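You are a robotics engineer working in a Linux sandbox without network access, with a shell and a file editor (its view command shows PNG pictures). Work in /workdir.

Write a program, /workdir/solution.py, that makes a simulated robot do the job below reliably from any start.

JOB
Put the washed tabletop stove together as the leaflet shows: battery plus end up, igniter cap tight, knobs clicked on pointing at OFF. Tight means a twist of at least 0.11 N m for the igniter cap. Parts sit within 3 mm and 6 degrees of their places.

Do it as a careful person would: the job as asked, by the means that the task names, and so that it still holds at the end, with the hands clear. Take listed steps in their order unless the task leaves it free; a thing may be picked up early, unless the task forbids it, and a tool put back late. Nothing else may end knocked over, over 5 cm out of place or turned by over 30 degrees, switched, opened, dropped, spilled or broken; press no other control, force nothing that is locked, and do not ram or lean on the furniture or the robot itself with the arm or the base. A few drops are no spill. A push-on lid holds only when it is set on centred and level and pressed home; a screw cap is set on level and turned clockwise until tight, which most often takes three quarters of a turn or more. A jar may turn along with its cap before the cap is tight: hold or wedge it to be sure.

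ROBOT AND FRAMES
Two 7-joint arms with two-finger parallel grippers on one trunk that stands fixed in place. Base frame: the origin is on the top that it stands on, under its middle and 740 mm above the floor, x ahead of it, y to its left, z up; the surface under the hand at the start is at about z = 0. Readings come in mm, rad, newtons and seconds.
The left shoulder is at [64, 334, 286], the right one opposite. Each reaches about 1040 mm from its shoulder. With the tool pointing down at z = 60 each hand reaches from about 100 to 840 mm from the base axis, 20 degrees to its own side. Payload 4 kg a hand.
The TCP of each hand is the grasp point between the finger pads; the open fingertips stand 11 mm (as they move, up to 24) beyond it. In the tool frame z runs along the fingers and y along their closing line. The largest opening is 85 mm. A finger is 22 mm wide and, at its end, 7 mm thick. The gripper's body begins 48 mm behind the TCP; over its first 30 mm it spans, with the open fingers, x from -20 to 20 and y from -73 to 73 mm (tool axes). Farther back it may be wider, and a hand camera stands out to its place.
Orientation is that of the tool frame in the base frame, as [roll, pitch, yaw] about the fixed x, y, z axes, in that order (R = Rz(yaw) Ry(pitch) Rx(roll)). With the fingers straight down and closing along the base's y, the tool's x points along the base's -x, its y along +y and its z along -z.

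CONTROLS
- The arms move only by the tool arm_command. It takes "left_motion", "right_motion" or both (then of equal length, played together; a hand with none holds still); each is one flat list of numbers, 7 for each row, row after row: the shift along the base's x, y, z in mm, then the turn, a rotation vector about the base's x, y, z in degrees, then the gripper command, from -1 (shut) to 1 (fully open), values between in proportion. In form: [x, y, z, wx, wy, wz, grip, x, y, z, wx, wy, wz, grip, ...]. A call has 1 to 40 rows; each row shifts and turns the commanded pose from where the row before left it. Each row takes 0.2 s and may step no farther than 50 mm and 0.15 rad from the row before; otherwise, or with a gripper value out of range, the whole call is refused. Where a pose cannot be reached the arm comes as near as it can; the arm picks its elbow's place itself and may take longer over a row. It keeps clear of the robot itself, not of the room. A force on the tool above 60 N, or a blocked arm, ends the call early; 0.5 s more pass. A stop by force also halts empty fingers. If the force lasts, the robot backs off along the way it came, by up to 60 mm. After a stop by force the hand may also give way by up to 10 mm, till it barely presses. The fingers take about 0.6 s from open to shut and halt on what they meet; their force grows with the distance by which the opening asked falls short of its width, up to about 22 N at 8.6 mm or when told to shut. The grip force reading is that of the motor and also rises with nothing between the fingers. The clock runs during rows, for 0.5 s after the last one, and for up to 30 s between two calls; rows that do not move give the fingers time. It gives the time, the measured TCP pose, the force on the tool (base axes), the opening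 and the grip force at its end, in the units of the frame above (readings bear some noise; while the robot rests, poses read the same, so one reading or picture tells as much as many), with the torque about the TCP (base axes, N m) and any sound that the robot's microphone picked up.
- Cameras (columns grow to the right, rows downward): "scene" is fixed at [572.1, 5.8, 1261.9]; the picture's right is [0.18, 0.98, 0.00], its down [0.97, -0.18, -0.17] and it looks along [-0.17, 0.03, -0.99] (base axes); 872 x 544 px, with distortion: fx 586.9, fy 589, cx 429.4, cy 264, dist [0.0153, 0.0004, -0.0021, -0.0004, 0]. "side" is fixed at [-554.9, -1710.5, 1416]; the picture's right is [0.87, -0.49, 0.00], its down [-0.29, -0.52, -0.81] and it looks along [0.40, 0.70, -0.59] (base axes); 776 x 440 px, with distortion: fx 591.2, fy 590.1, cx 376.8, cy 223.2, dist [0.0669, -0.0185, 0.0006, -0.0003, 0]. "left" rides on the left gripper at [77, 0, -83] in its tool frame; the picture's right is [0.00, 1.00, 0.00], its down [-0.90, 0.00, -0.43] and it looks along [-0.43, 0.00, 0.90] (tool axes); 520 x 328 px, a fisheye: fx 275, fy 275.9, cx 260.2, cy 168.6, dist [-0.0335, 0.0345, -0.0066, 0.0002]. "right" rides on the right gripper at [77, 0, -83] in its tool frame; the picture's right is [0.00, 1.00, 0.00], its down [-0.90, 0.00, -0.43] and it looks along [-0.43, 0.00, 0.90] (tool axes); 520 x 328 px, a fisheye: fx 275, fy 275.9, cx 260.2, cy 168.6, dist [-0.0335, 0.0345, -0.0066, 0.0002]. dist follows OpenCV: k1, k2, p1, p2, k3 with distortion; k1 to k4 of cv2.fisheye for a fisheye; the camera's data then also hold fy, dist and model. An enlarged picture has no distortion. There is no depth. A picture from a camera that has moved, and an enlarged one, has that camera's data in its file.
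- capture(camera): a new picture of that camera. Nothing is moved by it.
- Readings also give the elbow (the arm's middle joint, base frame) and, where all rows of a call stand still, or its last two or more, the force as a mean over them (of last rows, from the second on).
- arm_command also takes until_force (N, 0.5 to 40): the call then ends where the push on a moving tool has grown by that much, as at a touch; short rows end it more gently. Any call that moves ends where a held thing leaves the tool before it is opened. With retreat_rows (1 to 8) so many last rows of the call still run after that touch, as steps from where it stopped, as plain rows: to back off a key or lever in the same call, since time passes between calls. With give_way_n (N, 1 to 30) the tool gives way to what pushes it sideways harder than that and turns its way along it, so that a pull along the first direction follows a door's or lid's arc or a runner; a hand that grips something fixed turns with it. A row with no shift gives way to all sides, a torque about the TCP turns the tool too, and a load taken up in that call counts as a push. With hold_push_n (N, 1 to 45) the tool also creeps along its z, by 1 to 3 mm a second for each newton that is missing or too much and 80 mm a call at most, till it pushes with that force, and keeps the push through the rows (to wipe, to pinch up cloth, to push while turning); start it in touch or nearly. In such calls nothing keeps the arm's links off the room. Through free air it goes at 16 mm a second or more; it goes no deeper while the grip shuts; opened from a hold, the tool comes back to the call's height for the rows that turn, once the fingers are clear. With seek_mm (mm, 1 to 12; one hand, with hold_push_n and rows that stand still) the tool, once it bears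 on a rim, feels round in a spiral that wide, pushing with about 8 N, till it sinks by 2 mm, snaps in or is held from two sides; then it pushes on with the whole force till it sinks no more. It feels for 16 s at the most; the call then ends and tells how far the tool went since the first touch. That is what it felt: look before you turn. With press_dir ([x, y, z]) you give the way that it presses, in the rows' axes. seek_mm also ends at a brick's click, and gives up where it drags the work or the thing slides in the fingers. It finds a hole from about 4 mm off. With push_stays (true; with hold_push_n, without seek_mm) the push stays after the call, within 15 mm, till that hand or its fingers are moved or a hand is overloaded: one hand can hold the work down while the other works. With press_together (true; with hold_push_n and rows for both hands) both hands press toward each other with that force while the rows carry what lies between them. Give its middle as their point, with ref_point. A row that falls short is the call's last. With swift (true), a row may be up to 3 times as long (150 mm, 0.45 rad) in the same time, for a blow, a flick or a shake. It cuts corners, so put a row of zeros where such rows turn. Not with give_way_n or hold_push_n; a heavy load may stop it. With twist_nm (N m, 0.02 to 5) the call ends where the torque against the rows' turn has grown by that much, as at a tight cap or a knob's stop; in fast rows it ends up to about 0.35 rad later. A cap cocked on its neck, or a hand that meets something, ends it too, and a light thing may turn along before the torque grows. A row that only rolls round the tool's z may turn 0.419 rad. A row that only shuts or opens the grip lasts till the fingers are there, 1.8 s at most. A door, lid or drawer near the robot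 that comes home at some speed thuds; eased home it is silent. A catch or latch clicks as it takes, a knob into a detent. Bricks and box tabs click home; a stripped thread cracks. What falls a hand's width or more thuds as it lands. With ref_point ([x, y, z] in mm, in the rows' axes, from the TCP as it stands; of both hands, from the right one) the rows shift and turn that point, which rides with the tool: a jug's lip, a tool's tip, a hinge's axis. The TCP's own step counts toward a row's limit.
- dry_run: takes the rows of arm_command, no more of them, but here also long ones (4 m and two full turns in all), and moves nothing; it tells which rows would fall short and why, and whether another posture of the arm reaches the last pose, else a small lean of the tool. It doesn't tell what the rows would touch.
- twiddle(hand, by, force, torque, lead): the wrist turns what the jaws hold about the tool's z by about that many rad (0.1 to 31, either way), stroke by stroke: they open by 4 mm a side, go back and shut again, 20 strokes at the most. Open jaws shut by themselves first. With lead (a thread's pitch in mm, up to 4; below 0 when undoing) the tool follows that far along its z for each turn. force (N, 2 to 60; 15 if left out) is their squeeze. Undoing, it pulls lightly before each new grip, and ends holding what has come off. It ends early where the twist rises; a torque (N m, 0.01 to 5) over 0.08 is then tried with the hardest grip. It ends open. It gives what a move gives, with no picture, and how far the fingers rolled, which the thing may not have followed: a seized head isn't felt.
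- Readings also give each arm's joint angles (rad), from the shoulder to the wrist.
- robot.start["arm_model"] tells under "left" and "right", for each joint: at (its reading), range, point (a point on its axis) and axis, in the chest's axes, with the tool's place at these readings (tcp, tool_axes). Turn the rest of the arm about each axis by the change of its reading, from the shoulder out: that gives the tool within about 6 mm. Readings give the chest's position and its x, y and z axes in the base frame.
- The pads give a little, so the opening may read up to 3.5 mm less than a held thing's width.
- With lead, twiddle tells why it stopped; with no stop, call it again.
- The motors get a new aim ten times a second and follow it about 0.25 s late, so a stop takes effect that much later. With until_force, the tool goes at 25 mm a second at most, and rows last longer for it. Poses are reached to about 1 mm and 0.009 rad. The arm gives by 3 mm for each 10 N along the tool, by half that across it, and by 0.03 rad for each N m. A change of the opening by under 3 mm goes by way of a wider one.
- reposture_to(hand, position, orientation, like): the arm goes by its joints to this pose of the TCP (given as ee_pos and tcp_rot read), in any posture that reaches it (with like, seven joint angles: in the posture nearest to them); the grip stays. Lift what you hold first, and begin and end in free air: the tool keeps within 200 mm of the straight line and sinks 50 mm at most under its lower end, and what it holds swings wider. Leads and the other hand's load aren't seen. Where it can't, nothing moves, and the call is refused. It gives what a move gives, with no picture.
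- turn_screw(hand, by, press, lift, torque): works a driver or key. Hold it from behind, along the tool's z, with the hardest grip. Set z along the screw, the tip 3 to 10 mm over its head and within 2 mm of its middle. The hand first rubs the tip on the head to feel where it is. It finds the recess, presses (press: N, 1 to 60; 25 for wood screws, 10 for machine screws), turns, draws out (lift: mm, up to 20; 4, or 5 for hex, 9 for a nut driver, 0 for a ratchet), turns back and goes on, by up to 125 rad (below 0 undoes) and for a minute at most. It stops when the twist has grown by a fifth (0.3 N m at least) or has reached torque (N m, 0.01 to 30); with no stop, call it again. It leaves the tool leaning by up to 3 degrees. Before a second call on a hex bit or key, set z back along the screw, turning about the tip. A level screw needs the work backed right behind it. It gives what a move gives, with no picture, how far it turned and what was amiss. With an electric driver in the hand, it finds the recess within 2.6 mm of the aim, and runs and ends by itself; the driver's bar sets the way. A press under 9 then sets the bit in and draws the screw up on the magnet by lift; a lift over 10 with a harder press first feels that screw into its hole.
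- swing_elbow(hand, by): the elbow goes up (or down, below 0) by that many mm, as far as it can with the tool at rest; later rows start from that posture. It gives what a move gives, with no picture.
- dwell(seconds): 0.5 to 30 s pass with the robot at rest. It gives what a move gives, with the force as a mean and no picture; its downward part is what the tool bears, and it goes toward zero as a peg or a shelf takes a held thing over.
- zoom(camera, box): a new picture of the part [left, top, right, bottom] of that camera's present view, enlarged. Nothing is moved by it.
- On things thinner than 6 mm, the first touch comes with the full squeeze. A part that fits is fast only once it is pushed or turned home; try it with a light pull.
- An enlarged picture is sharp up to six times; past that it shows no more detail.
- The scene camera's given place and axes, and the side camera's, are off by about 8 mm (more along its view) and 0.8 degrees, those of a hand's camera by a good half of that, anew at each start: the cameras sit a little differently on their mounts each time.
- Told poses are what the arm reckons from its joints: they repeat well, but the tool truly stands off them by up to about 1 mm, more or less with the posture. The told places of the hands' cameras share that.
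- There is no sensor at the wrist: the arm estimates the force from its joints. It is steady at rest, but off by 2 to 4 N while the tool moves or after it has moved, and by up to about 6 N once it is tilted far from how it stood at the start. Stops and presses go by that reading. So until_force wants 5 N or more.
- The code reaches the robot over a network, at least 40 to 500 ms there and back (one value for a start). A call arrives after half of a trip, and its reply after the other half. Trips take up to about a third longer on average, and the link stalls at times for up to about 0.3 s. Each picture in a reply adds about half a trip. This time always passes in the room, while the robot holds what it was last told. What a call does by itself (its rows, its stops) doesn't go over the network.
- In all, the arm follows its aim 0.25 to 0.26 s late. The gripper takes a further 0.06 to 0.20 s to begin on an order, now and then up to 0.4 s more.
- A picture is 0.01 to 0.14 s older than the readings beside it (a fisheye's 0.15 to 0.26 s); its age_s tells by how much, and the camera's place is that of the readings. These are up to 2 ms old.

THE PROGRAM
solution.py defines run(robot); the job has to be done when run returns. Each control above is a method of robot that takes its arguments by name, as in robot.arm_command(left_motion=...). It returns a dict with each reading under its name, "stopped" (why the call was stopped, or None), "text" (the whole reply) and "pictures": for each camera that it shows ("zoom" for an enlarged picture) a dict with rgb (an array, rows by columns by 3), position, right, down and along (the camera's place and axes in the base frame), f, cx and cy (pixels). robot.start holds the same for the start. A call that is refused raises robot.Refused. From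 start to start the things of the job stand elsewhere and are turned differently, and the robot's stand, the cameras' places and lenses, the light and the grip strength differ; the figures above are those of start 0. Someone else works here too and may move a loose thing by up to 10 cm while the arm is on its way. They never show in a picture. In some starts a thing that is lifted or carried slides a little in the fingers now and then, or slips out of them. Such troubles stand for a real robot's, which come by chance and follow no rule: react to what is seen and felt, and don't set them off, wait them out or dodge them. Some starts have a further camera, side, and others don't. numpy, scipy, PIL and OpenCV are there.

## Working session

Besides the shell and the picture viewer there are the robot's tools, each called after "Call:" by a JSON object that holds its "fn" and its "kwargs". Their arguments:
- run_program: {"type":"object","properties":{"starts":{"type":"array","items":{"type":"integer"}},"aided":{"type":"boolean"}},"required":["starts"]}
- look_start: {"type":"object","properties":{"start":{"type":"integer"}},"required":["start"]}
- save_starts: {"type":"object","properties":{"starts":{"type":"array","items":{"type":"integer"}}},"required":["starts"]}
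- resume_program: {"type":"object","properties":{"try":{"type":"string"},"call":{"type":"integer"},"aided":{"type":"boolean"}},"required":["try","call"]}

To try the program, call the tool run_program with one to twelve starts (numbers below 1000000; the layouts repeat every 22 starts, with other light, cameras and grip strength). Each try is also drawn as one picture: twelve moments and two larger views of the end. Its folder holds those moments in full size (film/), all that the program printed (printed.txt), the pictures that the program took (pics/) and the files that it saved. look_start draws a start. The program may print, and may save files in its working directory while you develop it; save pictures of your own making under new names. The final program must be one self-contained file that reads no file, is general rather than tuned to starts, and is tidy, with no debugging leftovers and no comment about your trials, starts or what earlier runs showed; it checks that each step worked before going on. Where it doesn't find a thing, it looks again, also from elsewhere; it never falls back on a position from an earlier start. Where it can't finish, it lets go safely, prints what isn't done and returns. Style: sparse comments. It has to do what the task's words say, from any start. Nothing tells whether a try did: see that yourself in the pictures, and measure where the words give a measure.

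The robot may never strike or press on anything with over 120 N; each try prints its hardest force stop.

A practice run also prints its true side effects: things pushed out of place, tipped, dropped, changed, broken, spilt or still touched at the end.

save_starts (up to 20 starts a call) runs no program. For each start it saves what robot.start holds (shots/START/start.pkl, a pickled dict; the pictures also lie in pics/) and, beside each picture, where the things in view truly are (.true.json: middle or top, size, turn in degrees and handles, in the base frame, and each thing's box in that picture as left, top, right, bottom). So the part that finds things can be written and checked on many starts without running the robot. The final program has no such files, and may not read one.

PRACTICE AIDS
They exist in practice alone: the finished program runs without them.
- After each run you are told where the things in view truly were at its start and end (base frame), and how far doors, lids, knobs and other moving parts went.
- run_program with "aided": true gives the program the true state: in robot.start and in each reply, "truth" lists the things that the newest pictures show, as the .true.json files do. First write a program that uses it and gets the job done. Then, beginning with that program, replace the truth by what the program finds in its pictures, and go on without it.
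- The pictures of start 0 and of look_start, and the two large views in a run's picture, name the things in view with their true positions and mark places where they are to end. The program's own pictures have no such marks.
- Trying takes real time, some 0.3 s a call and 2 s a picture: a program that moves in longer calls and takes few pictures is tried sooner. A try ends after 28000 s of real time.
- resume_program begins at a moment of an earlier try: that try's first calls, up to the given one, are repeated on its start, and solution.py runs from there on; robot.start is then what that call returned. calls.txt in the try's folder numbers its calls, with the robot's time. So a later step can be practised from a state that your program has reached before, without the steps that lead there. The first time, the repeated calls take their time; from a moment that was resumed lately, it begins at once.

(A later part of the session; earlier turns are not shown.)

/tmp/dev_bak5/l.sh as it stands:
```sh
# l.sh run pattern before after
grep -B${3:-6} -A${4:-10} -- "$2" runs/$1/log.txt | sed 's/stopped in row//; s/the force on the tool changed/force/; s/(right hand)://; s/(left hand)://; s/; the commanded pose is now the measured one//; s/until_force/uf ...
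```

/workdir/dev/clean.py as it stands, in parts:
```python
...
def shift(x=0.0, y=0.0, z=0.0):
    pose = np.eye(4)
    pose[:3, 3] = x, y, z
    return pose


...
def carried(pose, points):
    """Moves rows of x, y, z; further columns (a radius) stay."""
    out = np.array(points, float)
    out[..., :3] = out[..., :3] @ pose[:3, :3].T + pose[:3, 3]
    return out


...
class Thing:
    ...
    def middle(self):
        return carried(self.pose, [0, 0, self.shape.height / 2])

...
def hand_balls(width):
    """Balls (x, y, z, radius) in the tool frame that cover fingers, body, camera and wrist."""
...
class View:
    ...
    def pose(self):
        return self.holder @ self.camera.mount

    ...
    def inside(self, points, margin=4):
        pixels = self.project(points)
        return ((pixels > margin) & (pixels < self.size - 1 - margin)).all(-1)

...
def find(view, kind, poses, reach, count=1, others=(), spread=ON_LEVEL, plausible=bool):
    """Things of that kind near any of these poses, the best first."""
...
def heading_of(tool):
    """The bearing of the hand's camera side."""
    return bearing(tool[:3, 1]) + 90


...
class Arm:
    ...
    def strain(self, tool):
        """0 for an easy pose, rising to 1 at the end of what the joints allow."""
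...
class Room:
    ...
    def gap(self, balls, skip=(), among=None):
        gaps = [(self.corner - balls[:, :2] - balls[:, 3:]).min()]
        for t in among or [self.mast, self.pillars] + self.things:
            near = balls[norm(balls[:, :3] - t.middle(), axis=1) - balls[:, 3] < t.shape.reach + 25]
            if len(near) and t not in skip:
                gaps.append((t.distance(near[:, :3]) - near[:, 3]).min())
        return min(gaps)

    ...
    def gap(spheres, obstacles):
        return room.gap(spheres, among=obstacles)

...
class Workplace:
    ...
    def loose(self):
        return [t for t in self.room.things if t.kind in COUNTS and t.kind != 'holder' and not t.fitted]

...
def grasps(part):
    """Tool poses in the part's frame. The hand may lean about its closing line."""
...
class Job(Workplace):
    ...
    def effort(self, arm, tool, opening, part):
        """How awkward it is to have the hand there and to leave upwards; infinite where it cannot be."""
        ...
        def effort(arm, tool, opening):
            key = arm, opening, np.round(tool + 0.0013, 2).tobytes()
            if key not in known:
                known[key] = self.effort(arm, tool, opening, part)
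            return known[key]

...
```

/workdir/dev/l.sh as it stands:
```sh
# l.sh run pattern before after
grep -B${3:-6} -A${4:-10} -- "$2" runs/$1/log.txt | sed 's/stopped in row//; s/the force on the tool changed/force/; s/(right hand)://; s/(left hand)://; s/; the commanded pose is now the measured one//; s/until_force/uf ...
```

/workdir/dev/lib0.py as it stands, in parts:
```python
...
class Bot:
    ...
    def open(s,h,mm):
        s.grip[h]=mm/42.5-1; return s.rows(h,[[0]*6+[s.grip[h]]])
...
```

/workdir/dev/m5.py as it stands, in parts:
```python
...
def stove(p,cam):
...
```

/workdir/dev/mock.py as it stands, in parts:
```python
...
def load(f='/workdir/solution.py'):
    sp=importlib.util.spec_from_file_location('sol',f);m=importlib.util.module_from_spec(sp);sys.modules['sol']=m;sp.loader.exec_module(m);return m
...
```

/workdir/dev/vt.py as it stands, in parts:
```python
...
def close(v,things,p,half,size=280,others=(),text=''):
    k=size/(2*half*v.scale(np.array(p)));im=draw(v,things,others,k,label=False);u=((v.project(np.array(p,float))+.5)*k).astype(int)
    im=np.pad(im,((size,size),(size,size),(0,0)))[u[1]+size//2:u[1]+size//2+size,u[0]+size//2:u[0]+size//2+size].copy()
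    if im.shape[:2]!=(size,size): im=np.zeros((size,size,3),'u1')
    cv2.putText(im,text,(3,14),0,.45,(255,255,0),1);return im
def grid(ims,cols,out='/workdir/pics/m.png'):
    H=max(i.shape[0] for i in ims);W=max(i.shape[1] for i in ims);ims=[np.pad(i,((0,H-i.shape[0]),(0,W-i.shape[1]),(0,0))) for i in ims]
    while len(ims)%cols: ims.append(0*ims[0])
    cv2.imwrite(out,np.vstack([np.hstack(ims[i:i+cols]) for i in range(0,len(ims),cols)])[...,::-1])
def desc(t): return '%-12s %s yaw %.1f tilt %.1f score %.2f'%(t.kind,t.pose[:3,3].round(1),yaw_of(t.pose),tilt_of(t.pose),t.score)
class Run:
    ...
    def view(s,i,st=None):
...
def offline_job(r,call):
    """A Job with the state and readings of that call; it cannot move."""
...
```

```bash
cd /workdir; cat dev/p2_vision.py
```

```text
# ---------------------------------------------------------------- vision

ON_LEVEL, ANY_WAY = (10, 10, 0.3, 0.01, 0.01, 10), (3, 3, 3, 6, 6, 6)
RAY_STEPS = np.array([2.5, 4.5, 7, 10, 13, 17, 21, 26, 31, 37, 43, 50, 58, 67, 77, 88, 100, 115, 135, 160])


def ramp(value, low, high):
    return np.clip((value - low) / (high - low), 0, 1)


def colour_match(name, tone):
    """How well log colours, taken against the colour of the table nearby, match a named paint."""
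    red, green, blue = (tone[..., i] for i in range(3))
    warm, yellow = red - green, green - blue
    return {
        'red': lambda: ramp(warm - yellow, 0.12, 0.26) * ramp(warm, -0.06, 0.02),
        'green': lambda: ramp(yellow - warm, 0.06, 0.14) * ramp(warm, -0.02, -0.07) * ramp(yellow, -0.25, -0.1),
        'bare': lambda: ramp(yellow - warm, 0.4, 0.2),
        'brass': lambda: ramp(yellow, 0.1, 0.3) * ramp(warm, 0.25, 0.1),
        'dark': lambda: ramp(red, -0.35, -0.65) * ramp(warm + yellow, 0.05, -0.15),
        'glossy': lambda: (0.3 + 0.7 * ramp(red, -0.35, -0.65)) * ramp(warm + yellow, 0.05, -0.15),
        'enamel': lambda: 0.5 * ramp(red, -0.35, -0.75) + 0.5 * ramp(warm + yellow, -0.05, -0.25),
        'pale': lambda: ramp(warm, 0.2, -0.05) * ramp(green, -1, -0.6),
        'grey': lambda: ramp(warm + yellow, -0.1, -0.3) * ramp(green, -0.8, -0.5),
        'mirror': lambda: 0.4 + 0.6 * ramp(warm + yellow, -0.1, -0.3),
        'table': lambda: ramp(np.hypot(warm, yellow), 0.24, 0.14),
    }[name]()


def directions(log_picture):
    """Edge normals as unit vectors of the doubled angle, fading where the picture is flat."""
    gx, gy = (cv2.Sobel(log_picture, cv2.CV_32F, *d, scale=1 / 8) for d in ((1, 0), (0, 1)))
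    ones = np.ones(3, np.float32)
    xx, yy, xy = (gx * gx) @ ones, (gy * gy) @ ones, (gx * gy) @ ones
    return np.dstack([xx - yy, 2 * xy]) / (xx + yy + 0.07 ** 2)[..., None]


def doubled(normals):
    return np.stack([normals[..., 0] ** 2 - normals[..., 1] ** 2, 2 * normals[..., 0] * normals[..., 1]], -1)


def sample(picture, pixels):
    grid = np.atleast_2d(pixels.astype(np.float32).reshape(len(pixels), -1, 2))
    values = cv2.remap(picture, grid, None, cv2.INTER_LINEAR, borderMode=cv2.BORDER_REPLICATE)
    return values.reshape(*pixels.shape[:-1], -1)


def shaded(points, eye, balls, margin=0):
    """Which points lie behind a ball as seen from eye."""
    balls = np.reshape(balls, (-1, 4))
    rays = (points - eye) / norm(points - eye, axis=1, keepdims=True)
    along = np.maximum(rays @ (balls[:, :3] - eye).T, 0)
    return (((balls[:, :3] - eye) ** 2).sum(1) - along ** 2 < (balls[:, 3] + margin) ** 2).any(1)


class View:
    """An enlarged picture, which is free of distortion. Fingers and the balls of arms may hide parts of it."""

    def __init__(self, camera, picture, holder, fingers=(), balls=()):
        self.camera, self.holder, self.fingers, self.balls = camera, holder, list(fingers), balls
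        self.f, self.centre = picture['f'], np.array([picture['cx'], picture['cy']])
        self.rgb = cv2.GaussianBlur(picture['rgb'].astype(np.float32), (0, 0), 0.7)
        self.size = np.array(self.rgb.shape[1::-1])
        self.tone = np.log(self.rgb + 12)
        self.tone -= self.table_tones(cv2.resize(self.tone, None, fx=0.2, fy=0.2, interpolation=cv2.INTER_AREA))

    def table_tones(self, tones):
        hue = tones[..., :2] - tones[..., 1:]
        wood = ((hue > [0.14, 0.1]) & (hue < [0.6, 0.7])).all(2)
        if wood.mean() > min(0.33, self.camera.table_share):
            self.camera.table_tone, self.camera.table_share = np.median(tones[wood], 0), wood.mean()
        usual = self.camera.table_tone
        weight = (norm(hue - (usual[:2] - usual[1:]), axis=2) < 0.13).astype(np.float32)
        local = (cv2.GaussianBlur((tones - usual) * weight[..., None], (0, 0), 6)
                 / (cv2.GaussianBlur(weight, (0, 0), 6)[..., None] + 0.02))
        return cv2.resize(usual + local, tuple(self.size.tolist()))

    @property
    def pose(self):
        return self.holder @ self.camera.mount

    def project(self, points):
        q = carried(inv(self.pose), points)
        return q[..., :2] / np.maximum(q[..., 2:], 1) * self.f + self.centre

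    def normals(self, points, tangents):
        along = self.project(points + 0.1 * tangents) - self.project(points)
        return along[..., ::-1] * [1, -1] / (norm(along, axis=-1, keepdims=True) + 1e-9)

    def inside(self, points, margin=4):
        pixels = self.project(points)
        return ((pixels > margin) & (pixels < self.size - 1 - margin)).all(-1)

    def scale(self, point):
        """Pixels for each mm at that point."""
        return self.f / max(30, carried(inv(self.pose), point)[2])

    def onto_level(self, points, z):
        eye = self.pose[:3, 3]
        return eye + (points - eye) * (z - eye[2]) / (points[..., 2:] - eye[2])

    def point_at(self, pixel, z):
        return self.onto_level(carried(self.pose, np.r_[(pixel - self.centre) / self.f, 1]), z)

    def unhidden(self, points, things):
        towards = self.pose[:3, 3] - points
        towards /= norm(towards, axis=1, keepdims=True)
        probes = points[:, None] + towards[:, None] * RAY_STEPS[:, None]
        free = np.ones(probes.shape[:2], bool)
        for thing in things:
            near = (norm(probes - thing.middle(), axis=2) < thing.shape.reach) & free.all(1, keepdims=True)
            if near.any():
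                free[near] = thing.distance(probes[near]) > (1.5 if thing.kind == 'fingers' else -0.25)
        return free.all(1)

    def own_edges(self, thing, marks=True):
        eye = carried(inv(thing.pose), self.pose[:3, 3])
        edges = moved_edges(thing.pose, thing.shape.edges(eye, marks))
        return edges[self.unhidden(edges[:, :3], [thing])]

    def in_sight(self, points, others=()):
        seen = self.inside(points) & ~shaded(points, self.pose[:3, 3], self.balls)
        seen[seen] = self.unhidden(points[seen], [*self.fingers, *others])
        return seen

    def seen_edges(self, things, others):
        edges = [(self.own_edges(t), [o for o in (*things, *others) if o is not t]) for t in things]
        return np.vstack([own[self.in_sight(own[:, :3], rest)] for own, rest in edges])

    def shows(self, paint, points):
        return colour_match(paint, sample(self.tone, self.project(points))).mean(-1)

    def edge_offsets(self, edges, reach):
        """For each model edge point: how many pixels off the nearest clear edge lies, and how clear it is."""
        pixels, normals = self.project(edges[:, :3]), self.normals(edges[:, :3], edges[:, 3:])
        steps = np.arange(-reach - 1.5, reach + 1.6, 0.5)
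        line = pixels[:, None] + normals[:, None] * steps[:, None]
        sideways = (normals[:, ::-1] * [1, -1])[:, None]
        left, middle, right = (sample(self.rgb, line + k * sideways) for k in (-1, 0, 1))
        profile = (left + middle + right) / 3
        slope = norm(profile[:, 2:] - profile[:, :-2], axis=2)
        across = norm(right - left, axis=2)[:, 2:-2] / 2
        inner, steps = slope[:, 1:-1], steps[2:-2]
        peaks = (inner >= slope[:, :-2]) & (inner > slope[:, 2:]) & (across < 0.55 * inner + 1)
        clear = peaks * ramp(inner / (profile[:, 2:-2].mean(2) + 40), 0.025, 0.25) ** 0.5
        rows, best = np.arange(len(edges)), (clear * np.exp(-0.7 * (steps / reach) ** 2)).argmax(1)
        a, b, c = (slope[rows, best + k] for k in range(3))
        return steps[best] + 0.25 * np.clip((a - c) / (a - 2 * b + c - 1e-9), -1, 1), clear[rows, best], normals


def fit(views, things, spread, slack, others=(), camera_spread=(1e-4,) * 6, frame=None):
    """Moves the things as one, and the camera on its mount, till their edges lie on the pictures' edges.

    The spreads tell how unsure each of the frame's six freedoms is; slack is how many mm the edges may be off.
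    """
    prior = 1 / np.r_[spread, camera_spread].astype(float) ** 2
    origin = shift(*things[0].pose[:3, 3]) if frame is None else frame
    total, seen = np.zeros(12), {}
    for stage, share in enumerate((1, 0.6, 0.35, 0.15, 0)):
        rows = []
        for view in views:
            if stage in (0, 3):
                seen[view] = moved_edges(inv(origin), view.seen_edges(things, others))
            edges = moved_edges(origin, seen[view])
            if len(edges) < 8:
                continue
            reach = max(2.0, share * slack * view.scale(edges[:, :3].mean(0)))
            offsets, clear, normals = view.edge_offsets(edges, reach)
            q = carried(inv(view.pose), edges[:, :3])
            local = np.c_[normals, -(normals * q[:, :2]).sum(1) / q[:, 2]] * view.f / q[:, 2:]
            pull = local @ view.pose[:3, :3].T @ origin[:3, :3]
            rows.append(np.c_[pull, np.radians(np.cross(seen[view][:, :3], pull)),
                              -local, -np.radians(np.cross(q, local)), offsets, clear, np.full(len(q), reach)])
        if not rows:
            return
        rows = np.vstack(rows)
        jacobian, (offsets, clear, reach) = rows[:, :12], rows[:, 12:].T
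        step = np.zeros(12)
        for i in range(6):
            weights = 0.15 * clear / (1 + ((offsets - jacobian @ step) / np.maximum(1, reach * 0.7 ** i)) ** 2) ** 2
            step = np.linalg.solve(jacobian.T * weights @ jacobian + np.diag(prior),
                                   jacobian.T * weights @ offsets - prior * total)
        total += step
        motion = origin @ nudged(shift(), step[:6]) @ inv(origin)
        origin = motion @ origin
        for t in things:
            t.pose = motion @ t.pose
        views[0].camera.mount = views[0].camera.mount @ nudged(shift(), step[6:])


def appraise(view, thing, others=(), paint_weight=0.85):
    """From 0 to 1, how well the picture shows the thing in its pose."""
    edges = view.own_edges(thing)
    edges = edges[view.unhidden(edges[:, :3], others)]
    seen = view.in_sight(edges[:, :3])
    if seen.sum() < 20:
        return 0.0
    allowed = max(1.0, 0.45 * view.scale(thing.middle()))
    offsets, clear, _ = view.edge_offsets(edges[seen], allowed + 0.5)
    rays = edges[seen, :3] - view.pose[:3, 3]
    lengths = ramp(norm(np.cross(rays, edges[seen, 3:]), axis=1) / norm(rays, axis=1), -0.01, 0.25)
    score = np.average(ramp(clear, 0, 0.4) * (abs(offsets) < allowed), weights=lengths) * ramp(seen.mean(), 0.1, 0.45)
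    for name, points in thing.paints():
        seen = view.in_sight(points, [thing, *others])
        if seen.mean() > 0.12:
            score *= 1 - paint_weight * ramp(view.shows(name, points[seen]), 0.65, 0.1)
    return float(score)


class Level:
    """The picture laid flat on a level plane round a point."""

    def __init__(self, view, middle, extent):
        self.view, self.middle = view, middle
        self.cell = max(0.7, extent / 290)
        self.half = int(extent / self.cell)
        to_base = np.array([[self.cell, 0, middle[0] - self.half * self.cell],
                            [0, self.cell, middle[1] - self.half * self.cell], [0, 0, middle[2]], [0, 0, 1]])
        lens = np.array([[view.f, 0, view.centre[0]], [0, view.f, view.centre[1]], [0, 0, 1]])
        smooth = cv2.GaussianBlur(view.tone, (0, 0), 0.5 * self.cell * view.scale(middle))
        tone = cv2.warpPerspective(smooth, lens @ inv(view.pose)[:3] @ to_base, (2 * self.half + 1,) * 2,
                                   flags=cv2.INTER_LINEAR | cv2.WARP_INVERSE_MAP)
        self.directions = cv2.split(directions(tone))
        self.paint = lru_cache(None)(lambda name: colour_match(name, tone))

    def correlate(self, picture, points, weights):
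        cells = np.round((self.view.onto_level(points, self.middle[2]) - self.middle)[:, :2] / self.cell).astype(int)
        size = min(abs(cells).max(), self.half)
        cells = np.clip(cells, -size, size) + size
        kernel = np.zeros((2 * size + 1,) * 2, np.float32)
        np.add.at(kernel, (cells[:, 1], cells[:, 0]), weights / len(points))
        return cv2.filter2D(picture, -1, kernel, borderType=cv2.BORDER_CONSTANT)

    def likely_places(self, thing, reach):
        """Poses, shifted by up to reach, in which the thing's rims and paints match, with how well they do."""
        edges = self.view.own_edges(thing, marks=False)
        along = np.subtract(*(self.view.onto_level(edges[:, :3] + k * edges[:, 3:], self.middle[2]) for k in (0.1, 0)))
        wanted = -doubled(along / (norm(along, axis=1, keepdims=True) + 1e-9))
        match = np.maximum(sum(self.correlate(self.directions[i], edges[:, :3], wanted[:, i]) for i in (0, 1)), 0)
        for name, points in thing.paints():
            points = points[self.view.unhidden(points, [thing])]
            if len(points):
                match *= 0.3 + 0.7 * self.correlate(self.paint(name), points, 1.0)
        match = cv2.GaussianBlur(match, (0, 0), 0.7)
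        peaks = np.argwhere((match == cv2.dilate(match, np.ones((9, 9), np.uint8))) & (match > 0.14))
        offsets = (peaks[:, ::-1] - self.half) * self.cell
        return [(match[tuple(peak)], shift(*offset) @ thing.pose) for peak, offset in zip(peaks, offsets)
                if abs(offset).max() <= reach]


def best_poses(view, poses, edges, paints=(), blur=0.4):
    """The poses sorted by how well these edges and paints show in them; blur is in mm."""
    poses = np.array(poses)

    def placed(points, origin=1):
        return points @ poses[:, :3, :3].transpose(0, 2, 1) + origin * poses[:, None, :3, 3]

    points = placed(edges[:, :3])
    wanted = doubled(view.normals(points, placed(edges[:, 3:], 0)))
    found = cv2.GaussianBlur(directions(view.tone), (0, 0), max(0.3, blur * view.scale(points[0].mean(0))))
    scores = ((sample(found, view.project(points)) * wanted).sum(2) * view.inside(points)).mean(1)
    for name, spots in paints:
        scores += 0.5 * view.shows(name, placed(spots))
    return poses[np.argsort(-scores)]


def polish(view, thing, spread):
    """Tries ever smaller changes of the pose, which reaches farther than a fit."""
    shape, steps = thing.shape, np.random.default_rng(0).normal(size=(5, 300, 6)) * spread
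    for size, tries in zip((0.7, 0.5, 0.4, 0.3, 0.2), steps):
        edges = moved_edges(inv(thing.pose), view.own_edges(thing))
        poses = [thing.pose] + [nudged(thing.pose, size * step) for step in tries]
        thing.pose = best_poses(view, poses, edges[::len(edges) // 150 + 1], shape.mark_paints, 1.5 * size)[0]


def find(view, kind, poses, reach, count=1, others=(), spread=ON_LEVEL, plausible=bool):
    """Things of that kind near any of these poses, the best first."""
    levels, places, found = {}, [], []
    for guess in (Thing(kind, pose) for pose in poses):
        middle = np.r_[guess.middle()[:2], np.median(view.own_edges(guess, marks=False)[:, 2])]
        key = tuple(np.round(middle / 12))
        if key not in levels:
            levels[key] = Level(view, middle, reach + guess.shape.reach)
        places += levels[key].likely_places(guess, reach)
    guesses = (Thing(kind, pose) for _, pose in sorted(places, key=lambda place: -place[0])[:150 + 15 * len(poses)])
    for thing in islice(filter(plausible, guesses), count + 1 + min(len(poses), 6)):
        shape = thing.shape
        if len(shape.marks):
            rims_only = Thing(kind, thing.pose, Shape(shape.tubes, rims=[shape.rims]))
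            fit([view], [rims_only], spread, 2.5, others)
            turned = [rims_only.pose @ turn('z', a) for a in range(360)]
            thing.pose = best_poses(view, turned, shape.marks, shape.mark_paints)[0]
        if spread == ANY_WAY:
            polish(view, thing, spread)
        fit([view], [thing], spread, 2.5, others)
        thing.score, thing.view = appraise(view, thing, others), view
        found.append(thing)
    return sorted(found, key=lambda t: -t.score)


class Camera:
    """The scene camera, or the one that rides on an arm."""

    def __init__(self, robot, name, arms, arm=None):
        self.robot, self.name, self.arms, self.arm = robot, name, arms, arm
        picture = robot.start['pictures'][name]
        self.f, self.centre = picture['f'], np.array([picture['cx'], picture['cy']])
        self.size = np.array(picture['rgb'].shape[1::-1])
        axes = Rotation.from_matrix(np.transpose([picture['right'], picture['down'], picture['along']])).as_matrix()
        self.mount = inv(self.holder()) @ pose_of(picture['position'], axes)
        self.table_tone, self.table_share = np.log(np.float32([150, 108, 76])), 0.08

    def holder(self):
        return self.arm.tool if self.arm else shift()

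    def pixels(self, points, holder=None):
        q = carried(inv((self.holder() if holder is None else holder) @ self.mount), points)
        aside = norm(q[:, :2], axis=1, keepdims=True) + 1e-9
        spread = np.arctan2(aside, q[:, 2:]) if self.arm else aside / np.maximum(q[:, 2:], 1)
        return self.centre + self.f * spread * q[:, :2] / aside

    def look(self, points):
        pixels = self.pixels(points)
        return self.zoom(pixels.min(0), pixels.max(0))

    def zoom(self, low, high):
        limit = self.centre * [0.12, 0] if self.arm else 0
        low = np.clip(low, limit, self.size - limit - 60)
        high = np.clip(high, low + 60, self.size - limit)
        picture = self.robot.zoom(camera=self.name, box=[int(v) for v in (*low, *high)])['pictures']['zoom']
        fingers = [Thing('fingers', self.arm.tool, finger_shape(self.arm.opening))] if self.arm else []
        balls = np.vstack([arm.balls() for arm in self.arms if arm is not self.arm])
        return View(self, picture, self.holder(), fingers, balls)
```

```bash
cd /workdir; cat > dev/slips.py <<'E'
import pickle,glob,sys,re,os,numpy as np
N={'tabletop stove':'stove','knob bezel':'bezel','stove knob':'knob'}
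n=0
for d in [d for a in sys.argv[1:] for d in sorted(glob.glob(f'/workdir/runs/{a}*'))]:
    if not os.path.exists(d+'/tape.pkl'): continue
    log=open(d+'/log.txt').read()
    if 'FORCED' in log: continue
    n+=1
    tape=pickle.load(open(d+'/tape.pkl','rb'))['tape'];kind=None;src=None
    for l in log.split('\n'):
        m=re.match(r'\s*(\d+)\s+\d+ next_move == (\w+) ([a-z ]+) \[(.*?)\]',l)
        if m: kind=m[3];hand=m[2];src=np.array(m[4].split(),float)
        m=re.match(r'\s*(\d+)\s+\d+ TROUBLE (.*(left the tool|slipped).*)',l)
        if m:
            c=int(m[1]);rep=tape[c-1][2];row=re.search(r'row (\d+)',m[2]);rows=len(tape[c-1][1].get(hand+'_motion',[]))//7
            before={};after=[]
            for nm,k,r in tape[:c]:
                if not isinstance(r,str):
                    for x in r.get('truth') or []:
                        if N.get(x['name'],x['name'])==kind and 'centre' in x: before[tuple(np.round(np.array(x['centre'])/6))]=x['centre']
            for nm,k,r in tape[c:c+12]:
                if not isinstance(r,str):
                    for x in r.get('truth') or []:
                        if N.get(x['name'],x['name'])==kind and 'centre' in x and all(np.linalg.norm(np.array(x['centre'])-b)>3 for b in before.values()): after.append((x['centre'],x.get('tilt')))
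            print(os.path.basename(d),kind,'src',src[:2].round(),'row',row and row[1],'/',rows,'tcp',np.round(rep.get(hand+'_ee_pos',[0])),'->',after[:1])
print(n,'runs')
E
python3 dev/slips.py 014 015 017 018 020 026 034
```

```text
014_start0 burner cap src [ 335. -151.] row 8 / 16 tcp [384. -18. 148.] -> [([333.0, -144.0, 30.0], 0)]
014_start2 burner cap src [ 267. -262.] row 7 / 11 tcp [ 303. -198.  136.] -> [([268.0, -255.0, 30.0], 1)]
014_start4 flame ring src [ 279. -483.] row None / 3 tcp [ 277. -482.   49.] -> [([275.0, -484.0, 31.0], 0)]
014_start4 pan support src [268. 169.] row 8 / 16 tcp [282.  85. 184.] -> [([265.0, 167.0, 54.0], 0)]
015_start1 burner cap src [321. -99.] row 9 / 18 tcp [403.  51. 148.] -> [([306.0, -95.0, 30.0], 1)]
015_start1 pan support src [ 69. 582.] row None / 2 tcp [104. 613.  97.] -> [([77.0, 583.0, 54.0], 0)]
015_start2 wok ring src [ 582. -464.] row 8 / 21 tcp [ 407. -328.  133.] -> [([523.0, -405.0, 42.0], 2)]
018_start17 flame ring src [ 230. -229.] row 3 / 14 tcp [ 235. -227.   90.] -> [([227.0, -231.0, 30.0], 0)]
018_start17 burner cap src [ 424. -160.] row 2 / 11 tcp [ 424. -161.   64.] -> [([427.0, -165.0, 31.0], 1)]
018_start17 wok ring src [ 600. -104.] row None / 2 tcp [ 545. -112.   53.] -> [([597.0, -103.0, 43.0], 1)]
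018_start18 drip pan src [248. 321.] row 8 / 25 tcp [368. 140. 107.] -> [([253.0, 298.0, 32.0], 0)]
018_start20 drip pan src [262. 739.] row None / 2 tcp [312. 699.  54.] -> [([459.0, 743.0, 31.0], 0)]
018_start20 burner cap src [ 430. -159.] row 9 / 11 tcp [390.  27. 145.] -> [([433.0, -101.0, 31.0], 0)]
018_start20 knob src [ 225. -280.] row 12 / 15 tcp [249.  32. 148.] -> []
018_start21 knob src [ 315. -326.] row 17 / 24 tcp [319. -91. 185.] -> [([326.0, -155.0, 38.0], 0)]
018_start32 burner head src [154. 256.] row 2 / 17 tcp [151. 249.  68.] -> []
026_start73 burner head src [  74. -189.] row 8 / 20 tcp [ 179. -116.  140.] -> [([92.0, -174.0, 37.0], 0)]
026_start73 wok ring src [ 476. -275.] row None / 2 tcp [ 481. -329.   53.] -> [([476.0, -275.0, 43.0], 1)]
026_start80 bezel src [ 488. -266.] row None / 3 tcp [ 490. -265.   48.] -> [([490.0, -264.0, 29.0], 0)]
026_start80 bezel src [ 491. -263.] row 7 / 25 tcp [ 384. -195.   91.] -> [([464.0, -246.0, 29.0], 0)]
026_start84 burner head src [ 252. -576.] row 9 / 19 tcp [ 379. -409.  140.] -> []
026_start84 burner head src [ 133. -456.] row 1 / 14 tcp [ 138. -460.   54.] -> [([135.0, -455.0, 37.0], 0)]
026_start92 pan support src [270. 171.] row 1 / 16 tcp [300. 140.  97.] -> [([274.0, 166.0, 53.0], 0)]
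034_start104 burner head src [ 203. -174.] row 10 / 21 tcp [334. -27. 137.] -> []
034_start168 pan support src [411. 534.] row 16 / 20 tcp [384. 197. 203.] -> []
034_start89 flame ring src [  14. -194.] row 9 / 17 tcp [232. -92. 116.] -> [([133.0, -157.0, 30.0], 0)]
034_start89 bezel src [ 154. -207.] row 2 / 14 tcp [ 158. -209.   66.] -> [([154.0, -207.0, 29.0], 0)]
44 runs
```

```bash
cd /workdir; python3 - <<'E'
import pickle,re
d='runs/034_start89'
tape=pickle.load(open(d+'/tape.pkl','rb'))['tape']
c=int([l for l in open(d+'/log.txt') if 'TROUBLE' in l][0].split()[0])
for i in range(c-4,c+7):
    nm,k,r=tape[i]
    print(i+1,nm,r.get('time_s'),[(x['centre'],x.get('tilt')) for x in r.get('truth') or [] if x['name']=='flame ring'], r.get('heard'), list(r.get('pictures',{})))
E
```

```text
124 arm_command 249.3 [([383.0, 329.0, 100.0], 0), ([15.0, -194.0, 7.0], 0)] None []
125 arm_command 251.1 [([383.0, 329.0, 100.0], 0), ([15.0, -193.0, 7.0], 0)] None []
126 arm_command 252.2 [([383.0, 329.0, 100.0], 0), ([15.0, -194.0, 31.0], 0)] None []
127 arm_command 254.8 [([383.0, 329.0, 100.0], 0), ([133.0, -157.0, 7.0], 0)] None []
128 arm_command 256.3 [([383.0, 329.0, 100.0], 0), ([133.0, -157.0, 7.0], 0)] None []
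129 arm_command 258.3 [([383.0, 329.0, 100.0], 0), ([133.0, -157.0, 7.0], 0)] None []
130 zoom None [([383.0, 329.0, 100.0], 0), ([133.0, -157.0, 7.0], 0)] None ['zoom']
131 arm_command 261.0 [([383.0, 329.0, 100.0], 0), ([133.0, -157.0, 7.0], 0)] None []
132 arm_command 263.7 [([383.0, 329.0, 100.0], 0), ([133.0, -157.0, 7.0], 0)] None []
133 zoom None [([383.0, 329.0, 100.0], 0), ([133.0, -157.0, 7.0], 0)] None ['zoom']
134 arm_command 265.0 [([383.0, 329.0, 100.0], 0), ([133.0, -157.0, 7.0], 0)] None []
```

```bash
cd /workdir; python3 - <<'E'
s=open('dev/slips.py').read()
s=s.replace("for nm,k,r in tape[:c]:","for nm,k,r in tape[c-2:c-1]:").replace("tape[c:c+12]","tape[c+1:c+12]")
open('dev/slips.py','w').write(s)
E
python3 dev/slips.py 014 015 017 018 020 026 034
```

```text
014_start0 burner cap src [ 335. -151.] row 8 / 16 tcp [384. -18. 148.] -> [([333.0, -144.0, 6.0], 0)]
014_start2 burner cap src [ 267. -262.] row 7 / 11 tcp [ 303. -198.  136.] -> [([268.0, -255.0, 6.0], 0)]
014_start4 flame ring src [ 279. -483.] row None / 3 tcp [ 277. -482.   49.] -> [([275.0, -484.0, 31.0], 0)]
014_start4 pan support src [268. 169.] row 8 / 16 tcp [282.  85. 184.] -> [([265.0, 168.0, 30.0], 0)]
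015_start1 burner cap src [321. -99.] row 9 / 18 tcp [403.  51. 148.] -> [([306.0, -96.0, 6.0], 0)]
015_start1 pan support src [ 69. 582.] row None / 2 tcp [104. 613.  97.] -> [([77.0, 583.0, 54.0], 0)]
015_start2 wok ring src [ 582. -464.] row 8 / 21 tcp [ 407. -328.  133.] -> [([524.0, -405.0, 20.0], 0)]
018_start17 flame ring src [ 230. -229.] row 3 / 14 tcp [ 235. -227.   90.] -> [([227.0, -231.0, 30.0], 0)]
018_start17 burner cap src [ 424. -160.] row 2 / 11 tcp [ 424. -161.   64.] -> [([427.0, -165.0, 31.0], 1)]
018_start17 wok ring src [ 600. -104.] row None / 2 tcp [ 545. -112.   53.] -> [([597.0, -103.0, 43.0], 1)]
018_start18 drip pan src [248. 321.] row 8 / 25 tcp [368. 140. 107.] -> [([252.0, 298.0, 8.0], 0)]
018_start20 drip pan src [262. 739.] row None / 2 tcp [312. 699.  54.] -> [([459.0, 743.0, 31.0], 0)]
018_start20 burner cap src [ 430. -159.] row 9 / 11 tcp [390.  27. 145.] -> [([433.0, -101.0, 6.0], 0)]
018_start20 knob src [ 225. -280.] row 12 / 15 tcp [249.  32. 148.] -> []
018_start21 knob src [ 315. -326.] row 17 / 24 tcp [319. -91. 185.] -> [([326.0, -155.0, 14.0], 0)]
018_start32 burner head src [154. 256.] row 2 / 17 tcp [151. 249.  68.] -> []
026_start73 burner head src [  74. -189.] row 8 / 20 tcp [ 179. -116.  140.] -> [([92.0, -175.0, 13.0], 0)]
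026_start73 wok ring src [ 476. -275.] row None / 2 tcp [ 481. -329.   53.] -> [([476.0, -275.0, 43.0], 1)]
026_start80 bezel src [ 488. -266.] row None / 3 tcp [ 490. -265.   48.] -> [([490.0, -264.0, 29.0], 0)]
026_start80 bezel src [ 491. -263.] row 7 / 25 tcp [ 384. -195.   91.] -> [([464.0, -246.0, 5.0], 0)]
026_start84 burner head src [ 252. -576.] row 9 / 19 tcp [ 379. -409.  140.] -> [([326.0, -531.0, 19.0], 17)]
026_start84 burner head src [ 133. -456.] row 1 / 14 tcp [ 138. -460.   54.] -> [([135.0, -455.0, 37.0], 0)]
026_start92 pan support src [270. 171.] row 1 / 16 tcp [300. 140.  97.] -> [([274.0, 166.0, 53.0], 0)]
034_start104 burner head src [ 203. -174.] row 10 / 21 tcp [334. -27. 137.] -> [([191.0, -180.0, 13.0], 180)]
034_start168 pan support src [411. 534.] row 16 / 20 tcp [384. 197. 203.] -> [([364.0, 279.0, 134.0], 109)]
034_start89 flame ring src [  14. -194.] row 9 / 17 tcp [232. -92. 116.] -> [([133.0, -157.0, 7.0], 0)]
034_start89 bezel src [ 154. -207.] row 2 / 14 tcp [ 158. -209.   66.] -> [([154.0, -207.0, 29.0], 0)]
44 runs
```

```bash
cd /workdir; python3 - <<'E'
import pickle,re,numpy as np
d='runs/034_start168'
tape=pickle.load(open(d+'/tape.pkl','rb'))['tape']
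for i in list(range(160,167))+[172,175,180]:
    nm,k,r=tape[i]
    print(i+1,nm,r.get('time_s'),[(x['name'][-4:],x['centre'],x.get('tilt')) for x in r.get('truth') or [] if x['name'] in('flame ring','burner cap','pan support') and x['centre'][1]>200 and x['centre'][0]>250], r.get('heard'))
m=np.array(tape[162][1]['left_motion']).reshape(-1,7)
print(np.round(np.cumsum(m[:,:6],0)+np.r_[tape[161][2]['left_ee_pos'],0,0,0]).astype(int).tolist())
E
ls runs/034_start168/pics | sed -n 85,95p
```

```text
161 arm_command 300.1 [(' cap', [356.0, 301.0, 106.0], 0), ('ring', [356.0, 301.0, 100.0], 0), ('port', [412.0, 535.0, 30.0], 0)] None
162 arm_command 301.2 [(' cap', [356.0, 301.0, 106.0], 0), ('ring', [356.0, 301.0, 100.0], 0), ('port', [413.0, 537.0, 49.0], 7)] None
163 arm_command 305.4 [(' cap', [358.0, 300.0, 106.0], 0), ('ring', [358.0, 299.0, 100.0], 0), ('port', [364.0, 279.0, 134.0], 109)] None
164 arm_command 306.3 [(' cap', [358.0, 300.0, 106.0], 0), ('ring', [358.0, 299.0, 100.0], 0), ('port', [364.0, 279.0, 134.0], 109)] None
165 arm_command 308.3 [(' cap', [358.0, 300.0, 106.0], 0), ('ring', [358.0, 299.0, 100.0], 0), ('port', [364.0, 279.0, 134.0], 109)] None
166 zoom None [(' cap', [358.0, 300.0, 106.0], 0), ('ring', [358.0, 299.0, 100.0], 0), ('port', [364.0, 279.0, 134.0], 109)] None
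167 zoom None [(' cap', [358.0, 300.0, 106.0], 0), ('ring', [358.0, 299.0, 100.0], 0), ('port', [364.0, 279.0, 134.0], 109)] None
173 arm_command 412.5 [(' cap', [358.0, 300.0, 106.0], 0), ('ring', [358.0, 299.0, 100.0], 0), ('port', [364.0, 279.0, 134.0], 109)] None
176 zoom None [(' cap', [358.0, 300.0, 106.0], 0), ('ring', [358.0, 299.0, 100.0], 0), ('port', [364.0, 279.0, 134.0], 109)] None
181 zoom None [(' cap', [358.0, 300.0, 106.0], 0), ('ring', [358.0, 299.0, 100.0], 0), ('port', [364.0, 279.0, 134.0], 109)] None
[[436, 570, 140, 0, 0, 0], [436, 570, 183, 0, 0, 0], [426, 541, 183, 0, 0, -4], [414, 514, 183, 0, 0, -7], [401, 488, 183, 0, 0, -11], [386, 463, 203, 0, 0, -14], [397, 430, 203, 0, 0, -22], [405, 397, 203, 0, 0, -30], [410, 362, 203, 0, 0, -38], [411, 327, 203, 0, 0, -45], [409, 293, 203, 0, 0, -53], [403, 258, 202, 0, 0, -61], [394, 225, 202, 0, 0, -69], [382, 192, 202, 0, 0, -77], [367, 161, 202, 0, 0, -85], [378, 130, 202, 0, 0, -89], [386, 96, 208, 0, 0, -94], [392, 61, 213, 0, 0, -99], [392, 61, 213, 0, 0, -99], [392, 61, 213, 0, 0, -99]]
162_zoom.json
162_zoom.png
167_zoom.json
167_zoom.png
171_zoom.json
171_zoom.png
179_zoom.json
179_zoom.png
184_zoom.json
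184_zoom.png
189_zoom.json
```

```bash
cd /workdir; python3 - <<'E'
import pickle,re,numpy as np
d='runs/034_start168'
tape=pickle.load(open(d+'/tape.pkl','rb'))['tape'];last=None
for i in range(163,len(tape)):
    nm,k,r=tape[i]
    s=[(x['name'][-4:],x['centre'],x.get('tilt')) for x in r.get('truth') or [] if x['name'] in('flame ring','burner cap','pan support') and x['centre'][1]>200 and x['centre'][0]>250]
    if s!=last: print(i+1,nm,r.get('time_s'),s,r.get('heard'))
    last=s
E
awk '$1>=172 && $1<=200' runs/034_start168/log.txt | grep -v take_in | cut -c1-170
python3 - <<'E'
exec(open('/workdir/dev/vt.py').read())
r=Run('034_start168')
ims=[cv2.resize(r.view(i).rgb.astype('u1'),(640,400)) for i in (44,45,46,47)]
grid(ims,2)
E
```

```text
164 arm_command 306.3 [(' cap', [358.0, 300.0, 106.0], 0), ('ring', [358.0, 299.0, 100.0], 0), ('port', [364.0, 279.0, 134.0], 109)] None
185 arm_command 550.9 [(' cap', [526.0, 559.0, 26.0], 91), ('ring', [734.0, 665.0, 21.0], 71), ('port', [423.0, 410.0, 70.0], 44)] None
186 arm_command 558.4 [(' cap', [534.0, 567.0, 26.0], 91), ('ring', [734.0, 665.0, 21.0], 71), ('port', [423.0, 410.0, 70.0], 44)] None
173   412     16r L  [234.5 633.8 229.4] F [0.5 1.  0.6] Tz 0.29 op 84.8  
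178   487     22r R  [  60.  -680.1  230.1] F [-1.   1.4 -1.1] Tz -0.09 op 85.1  
182   521     27r L  [ 183.4 -133.4  229.1] F [ 0.6  1.5 -0.4] Tz 0.29 op 84.8  
185   551     27r L  [459.1 664.1 200.1] F [ 0.3  0.8 -0.3] Tz 0.07 op 84.8  
186   558     34r R  [ 60.6 149.2 230.5] F [ 0.4  2.5 -1.5] Tz -0.09 op 85.1  
189   586     29r R  [ 235.2 -633.8  230.4] F [-0.3  2.4 -2.1] Tz 0.07 op 85.1  
191   594     25r L  [150.4  -8.2 229.8] F [ 1.  -0.5  0.7] Tz 0.22 op 84.8  
193   623     12r R  [ 523.6 -454.   229.9] F [ 2.5  0.6 -1.9] Tz 0.01 op 85.1  
```

View /workdir/pics/m.png

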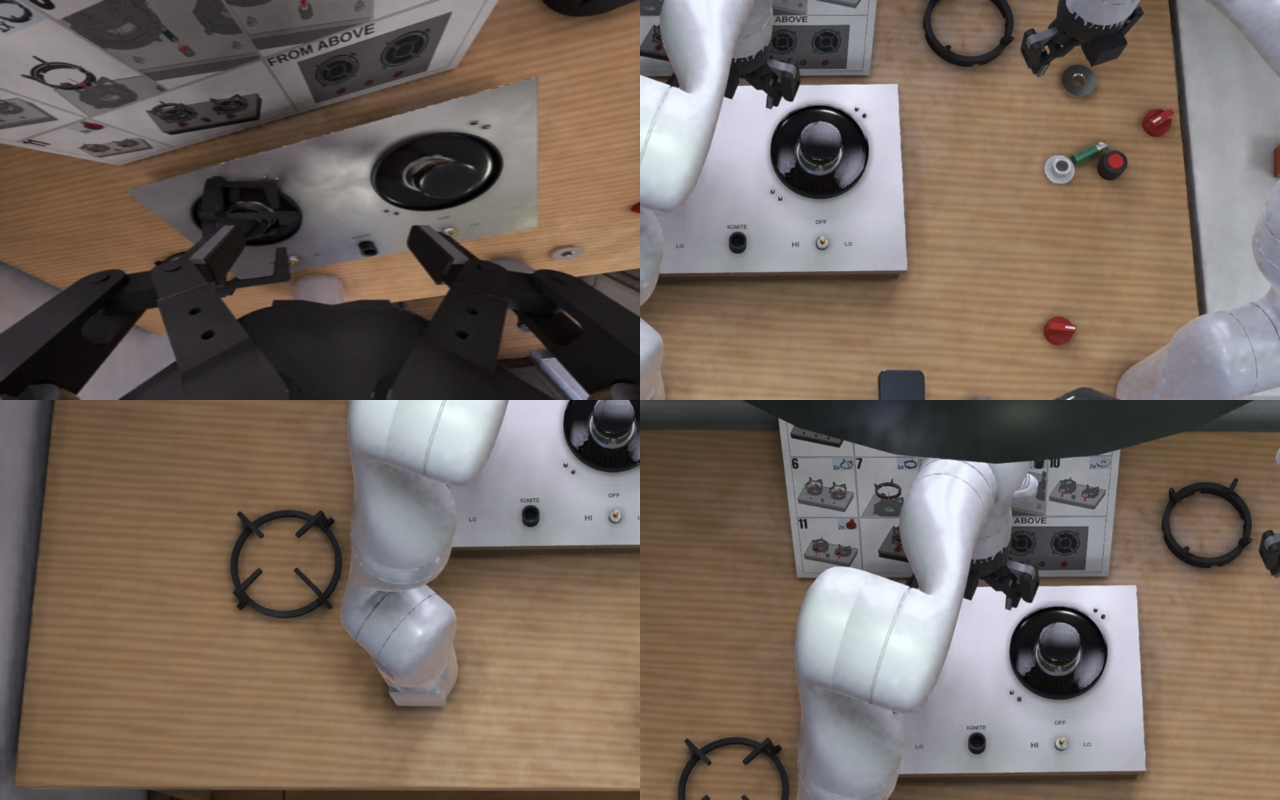

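```bash
cd /workdir; cp -r dev /tmp/dev_bak6; cat dev/ed.py; cat > /tmp/a.py <<'E'
exec(open('/workdir/dev/vt.py').read())
r=Run('034_start104')
job=offline_job(r,144)
part=[t for t in job.loose() if t.kind=='burner head'][0]
print(desc(part),part.astray,carried(inv(job.stove.pose),part.middle()),(inv(job.stove.pose)@part.pose)[:3,2])
for arm in job.arms:
  for g in grasps(part):
    tool=part.pose@g.tool
    balls=carried(tool,hand_balls(g.opening));body=np.vstack([balls[balls[:, 3] > 14] + [0, 0, z, 2] for z in (0, 30, 60)])
    print(arm.name,g.opening,'z',tool[:3,2].round(2),'head %.0f'%heading_of(tool),'strain %.2f'%arm.strain(tool),'gap %.1f %.1f'%(job.room.gap(balls,[part]),job.room.gap(body,[part])),'floor %.1f'%(balls[:,2]-balls[:,3]).min(),job.effort(arm,tool,g.opening,part)) if g.opening<60 else 0
E
python3 /tmp/a.py; bash dev/l.sh 034_start197 "TROUBLE" 7 0 170 | grep -E "next_move|spot_again|TROUBLE"; grep -A22 find_everything runs/034_start197/log.txt | grep -E "cap|missing"
```

```text
def sub(f, a, b, n=1):
    p='/workdir/dev/'+f; s=open(p).read(); assert s.count(a)>=1, (f,a); assert n==0 or s.count(a)==n,(f,a,s.count(a)); open(p,'w').write(s.replace(a,b))
def between(f, a, b, new):
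    p='/workdir/dev/'+f; s=open(p).read(); i=s.index(a); j=s.index(b,i) if b else len(s); open(p,'w').write(s[:i]+new+s[j:])
P1,P2,P3,P4,P5='p1_geom.py','p2_vision.py','p3_arm.py','p4_scene.py','p5_job.py'
burner head  [353.4 -11.5  25.5] yaw -116.8 tilt 90.2 score 0.73 True [230.34  -4.51  25.45] [ 0.87 -0.49 -0.  ]
left 57 z [-0.  0. -1.] head 243 strain 0.00 gap -13.9 -10.9 floor 6.2 inf
left 57 z [ 0. -0. -1.] head 63 strain 0.08 gap -13.9 -10.9 floor 6.2 inf
left 57 z [-0.32 -0.63 -0.71] head 243 strain 0.88 gap -35.5 -31.1 floor 6.2 inf
left 57 z [ 0.32  0.63 -0.71] head 63 strain 0.60 gap -3.6 20.8 floor 6.2 inf
left 57 z [ 0.32  0.63 -0.71] head 243 strain 0.00 gap -3.6 20.8 floor 6.2 inf
left 57 z [-0.32 -0.63 -0.71] head 63 strain 0.88 gap -55.3 -57.3 floor 6.2 inf
left 57 z [-0.37 -0.73 -0.57] head 243 strain 1.08 gap -40.2 -36.1 floor 6.1 inf
left 57 z [ 0.37  0.73 -0.57] head 63 strain 0.64 gap -1.7 27.5 floor 6.1 inf
left 57 z [ 0.26  0.51 -0.82] head 243 strain 0.00 gap -5.3 13.1 floor 6.3 inf
left 57 z [-0.26 -0.51 -0.82] head 63 strain 0.74 gap -32.9 -34.9 floor 6.3 inf
left 57 z [-0.4  -0.79 -0.47] head 243 strain 1.20 gap -43.6 -45.6 floor 5.9 inf
left 57 z [ 0.4   0.79 -0.47] head 63 strain 0.64 gap -0.2 24.1 floor 5.9 inf
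right 57 z [-0.  0. -1.] head 243 strain 1.03 gap -13.9 -10.9 floor 6.2 inf
right 57 z [ 0. -0. -1.] head 63 strain 0.01 gap -13.9 -10.9 floor 6.2 inf
right 57 z [-0.32 -0.63 -0.71] head 243 strain 1.27 gap -35.5 -31.1 floor 6.2 inf
right 57 z [ 0.32  0.63 -0.71] head 63 strain 5.56 gap -3.6 20.8 floor 6.2 inf
right 57 z [ 0.32  0.63 -0.71] head 243 strain 5.56 gap -3.6 20.8 floor 6.2 inf
right 57 z [-0.32 -0.63 -0.71] head 63 strain 0.00 gap -55.3 -57.3 floor 6.2 inf
right 57 z [-0.37 -0.73 -0.57] head 243 strain 1.25 gap -40.2 -36.1 floor 6.1 inf
right 57 z [ 0.37  0.73 -0.57] head 63 strain 6.92 gap -1.7 27.5 floor 6.1 inf
right 57 z [ 0.26  0.51 -0.82] head 243 strain 4.08 gap -5.3 13.1 floor 6.3 inf
right 57 z [-0.26 -0.51 -0.82] head 63 strain 0.00 gap -32.9 -34.9 floor 6.3 inf
right 57 z [-0.4  -0.79 -0.47] head 243 strain 1.75 gap -43.6 -45.6 floor 5.9 inf
right 57 z [ 0.4   0.79 -0.47] head 63 strain 7.61 gap -0.2 24.1 floor 5.9 inf
141 304 next_move == left burner cap [418.3 405.5 15.9] y23.4 t48.1 s0.65 ASTRAY cost 4.16 lean 16 open 57 final True goal [367.2 213.9 100. ] 
144 310 spot_again False burner cap [418.3 405.5 15.9] y23.4 t48.1 s0.65 ASTRAY sc 0.02 #47
146 318 spot_again False burner cap [418.3 405.5 15.9] y23.4 t48.1 s0.65 ASTRAY sc 0.00 #48
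146 318 TROUBLE the burner cap is no longer where it was
150 323 next_move == left burner cap [450.2 377.9 20.4] y65.5 t51.3 s0.72 ASTRAY cost 2.95 lean 13 open 57 final True goal [367.2 213.9 100. ] 
153 345 spot_again False burner cap [450.2 377.9 20.4] y65.5 t51.3 s0.72 ASTRAY sc 0.01 #51
155 349 spot_again False burner cap [450.2 377.9 20.4] y65.5 t51.3 s0.72 ASTRAY sc 0.00 #52
155 349 TROUBLE the burner cap is no longer where it was
159 354 next_move == right burner cap [314.2 16.9 86.5] y-23.6 t57.6 s0.61 ASTRAY cost 1.78 lean 58 open 64 final True goal [367.2 213.9 100. ] 
163 379 spot_again False burner cap [314.2 16.9 86.5] y-23.6 t57.6 s0.61 ASTRAY sc 0.02 #55
165 391 spot_again False burner cap [314.2 16.9 86.5] y-23.6 t57.6 s0.61 ASTRAY sc 0.01 #56
165 391 TROUBLE the burner cap is no longer where it was
 48    93 find_everything corner [711.1 741.5] missing []
      igniter cap [ 495.1 -388.3   -0. ] y0.1 t0.0 s0.52
      burner cap [ 363.5 -167.7   -0. ] y-0.0 t0.0 s0.52
      burner cap [418.3 405.5  15.9] y23.4 t48.1 s0.65 ASTRAY
```

```bash
cd /workdir; grep -E "take_in|calibrate" runs/034_start197/log.txt | cut -c1-150; grep "next_move.*burner cap" runs/034_start197/log.txt | cut -c1-120; python3 - <<'E'
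exec(open('/workdir/dev/vt.py').read())
r=Run('034_start197');ims=[]
for i in range(0,30):
    v=r.view(i);p=np.array([450,-180,6.])
    if v.inside(p) and len(ims)<10:
        f=find(v,'burner cap',[shift(450,-180)],30,1)
        ims.append(close(v,f[:1],p,60,text='%d %s %.2f'%(i,v.camera.name,f[0].score if f else 0)))
grid(ims,5)
E
```

```text
  2     0 take_in scene missing ['drip pan', 'burner head', 'burner cap', 'pan support', 'bezel'] #0
  4     0 take_in scene missing ['drip pan', 'burner head', 'burner cap', 'pan support', 'bezel'] #3
  5     0 take_in scene missing ['drip pan', 'burner cap', 'pan support', 'bezel'] #4
  6     0 take_in scene missing ['drip pan', 'burner cap', 'pan support', 'bezel'] #5
  7     0 take_in scene missing ['drip pan', 'burner cap', 'pan support', 'bezel'] #6
  8     0 take_in scene missing ['drip pan', 'burner cap', 'pan support', 'bezel'] #7
 16    28 calibrate left ok=True [1.69, -1.27, 4.14, 0.14, -0.06, -0.9] stove [348.3 106.4   0. ] y-84.0 t0.0 s9.00 TRUE d[-0.7 -0.6  0. ] y-84.0 t0 z
 17    28 take_in scene missing ['drip pan', 'burner cap', 'bezel'] #12
 18    28 take_in scene missing ['drip pan', 'burner cap'] #13
 29    60 calibrate right ok=True [-1.87, -0.1, 3.06, 0.63, 0.19, -0.04] stove [348.3 106.4   0. ] y-84.0 t0.0 s9.00 TRUE d[-0.7 -0.6  0. ] y-84.0 t0 
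 30    60 take_in scene missing ['drip pan', 'burner cap'] #18
 31    60 take_in scene missing ['drip pan', 'burner cap'] #19
 32    60 take_in scene missing ['drip pan', 'burner cap'] #20
 34    72 take_in right missing ['drip pan', 'burner cap'] #21
 35    72 take_in scene missing ['drip pan', 'burner cap'] #22
 36    72 take_in scene missing ['drip pan', 'burner cap'] #23
 38    77 take_in left missing ['burner cap'] #24
 39    77 take_in scene missing ['burner cap'] #25
 41    81 take_in left missing ['burner cap'] #26
 43    85 take_in scene missing ['burner cap'] #27
 48    93 take_in scene missing ['drip pan', 'burner head', 'flame ring', 'burner cap', 'wok ring', 'igniter cap', 'bezel', 'knob', 'battery'] #28
149   323 take_in left missing ['burner cap', 'wok ring', 'igniter cap', 'bezel', 'knob', 'battery'] #49
150   323 take_in scene missing ['burner cap', 'bezel'] #50
158   354 take_in left missing ['burner cap', 'bezel'] #53
159   354 take_in scene missing ['burner cap', 'bezel'] #54
168   401 take_in right missing ['bezel'] #57
141   304 next_move == left burner cap [418.3 405.5  15.9] y23.4 t48.1 s0.65 ASTRAY cost 4.16 lean 16 open 57 final True
150   323 next_move == left burner cap [450.2 377.9  20.4] y65.5 t51.3 s0.72 ASTRAY cost 2.95 lean 13 open 57 final True
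159   354 next_move == right burner cap [314.2  16.9  86.5] y-23.6 t57.6 s0.61 ASTRAY cost 1.78 lean 58 open 64 final Tr
168   401 next_move == left burner cap [ 363.4 -166.    -0. ] y0.0 t0.0 s0.81 cost 0.42 lean 0 open 64 final True goal [
184   438 next_move == right burner cap [ 449.5 -178.5   -0. ] y0.0 t0.0 s0.78 cost 0.14 lean 0 open 64 final True goal 
```

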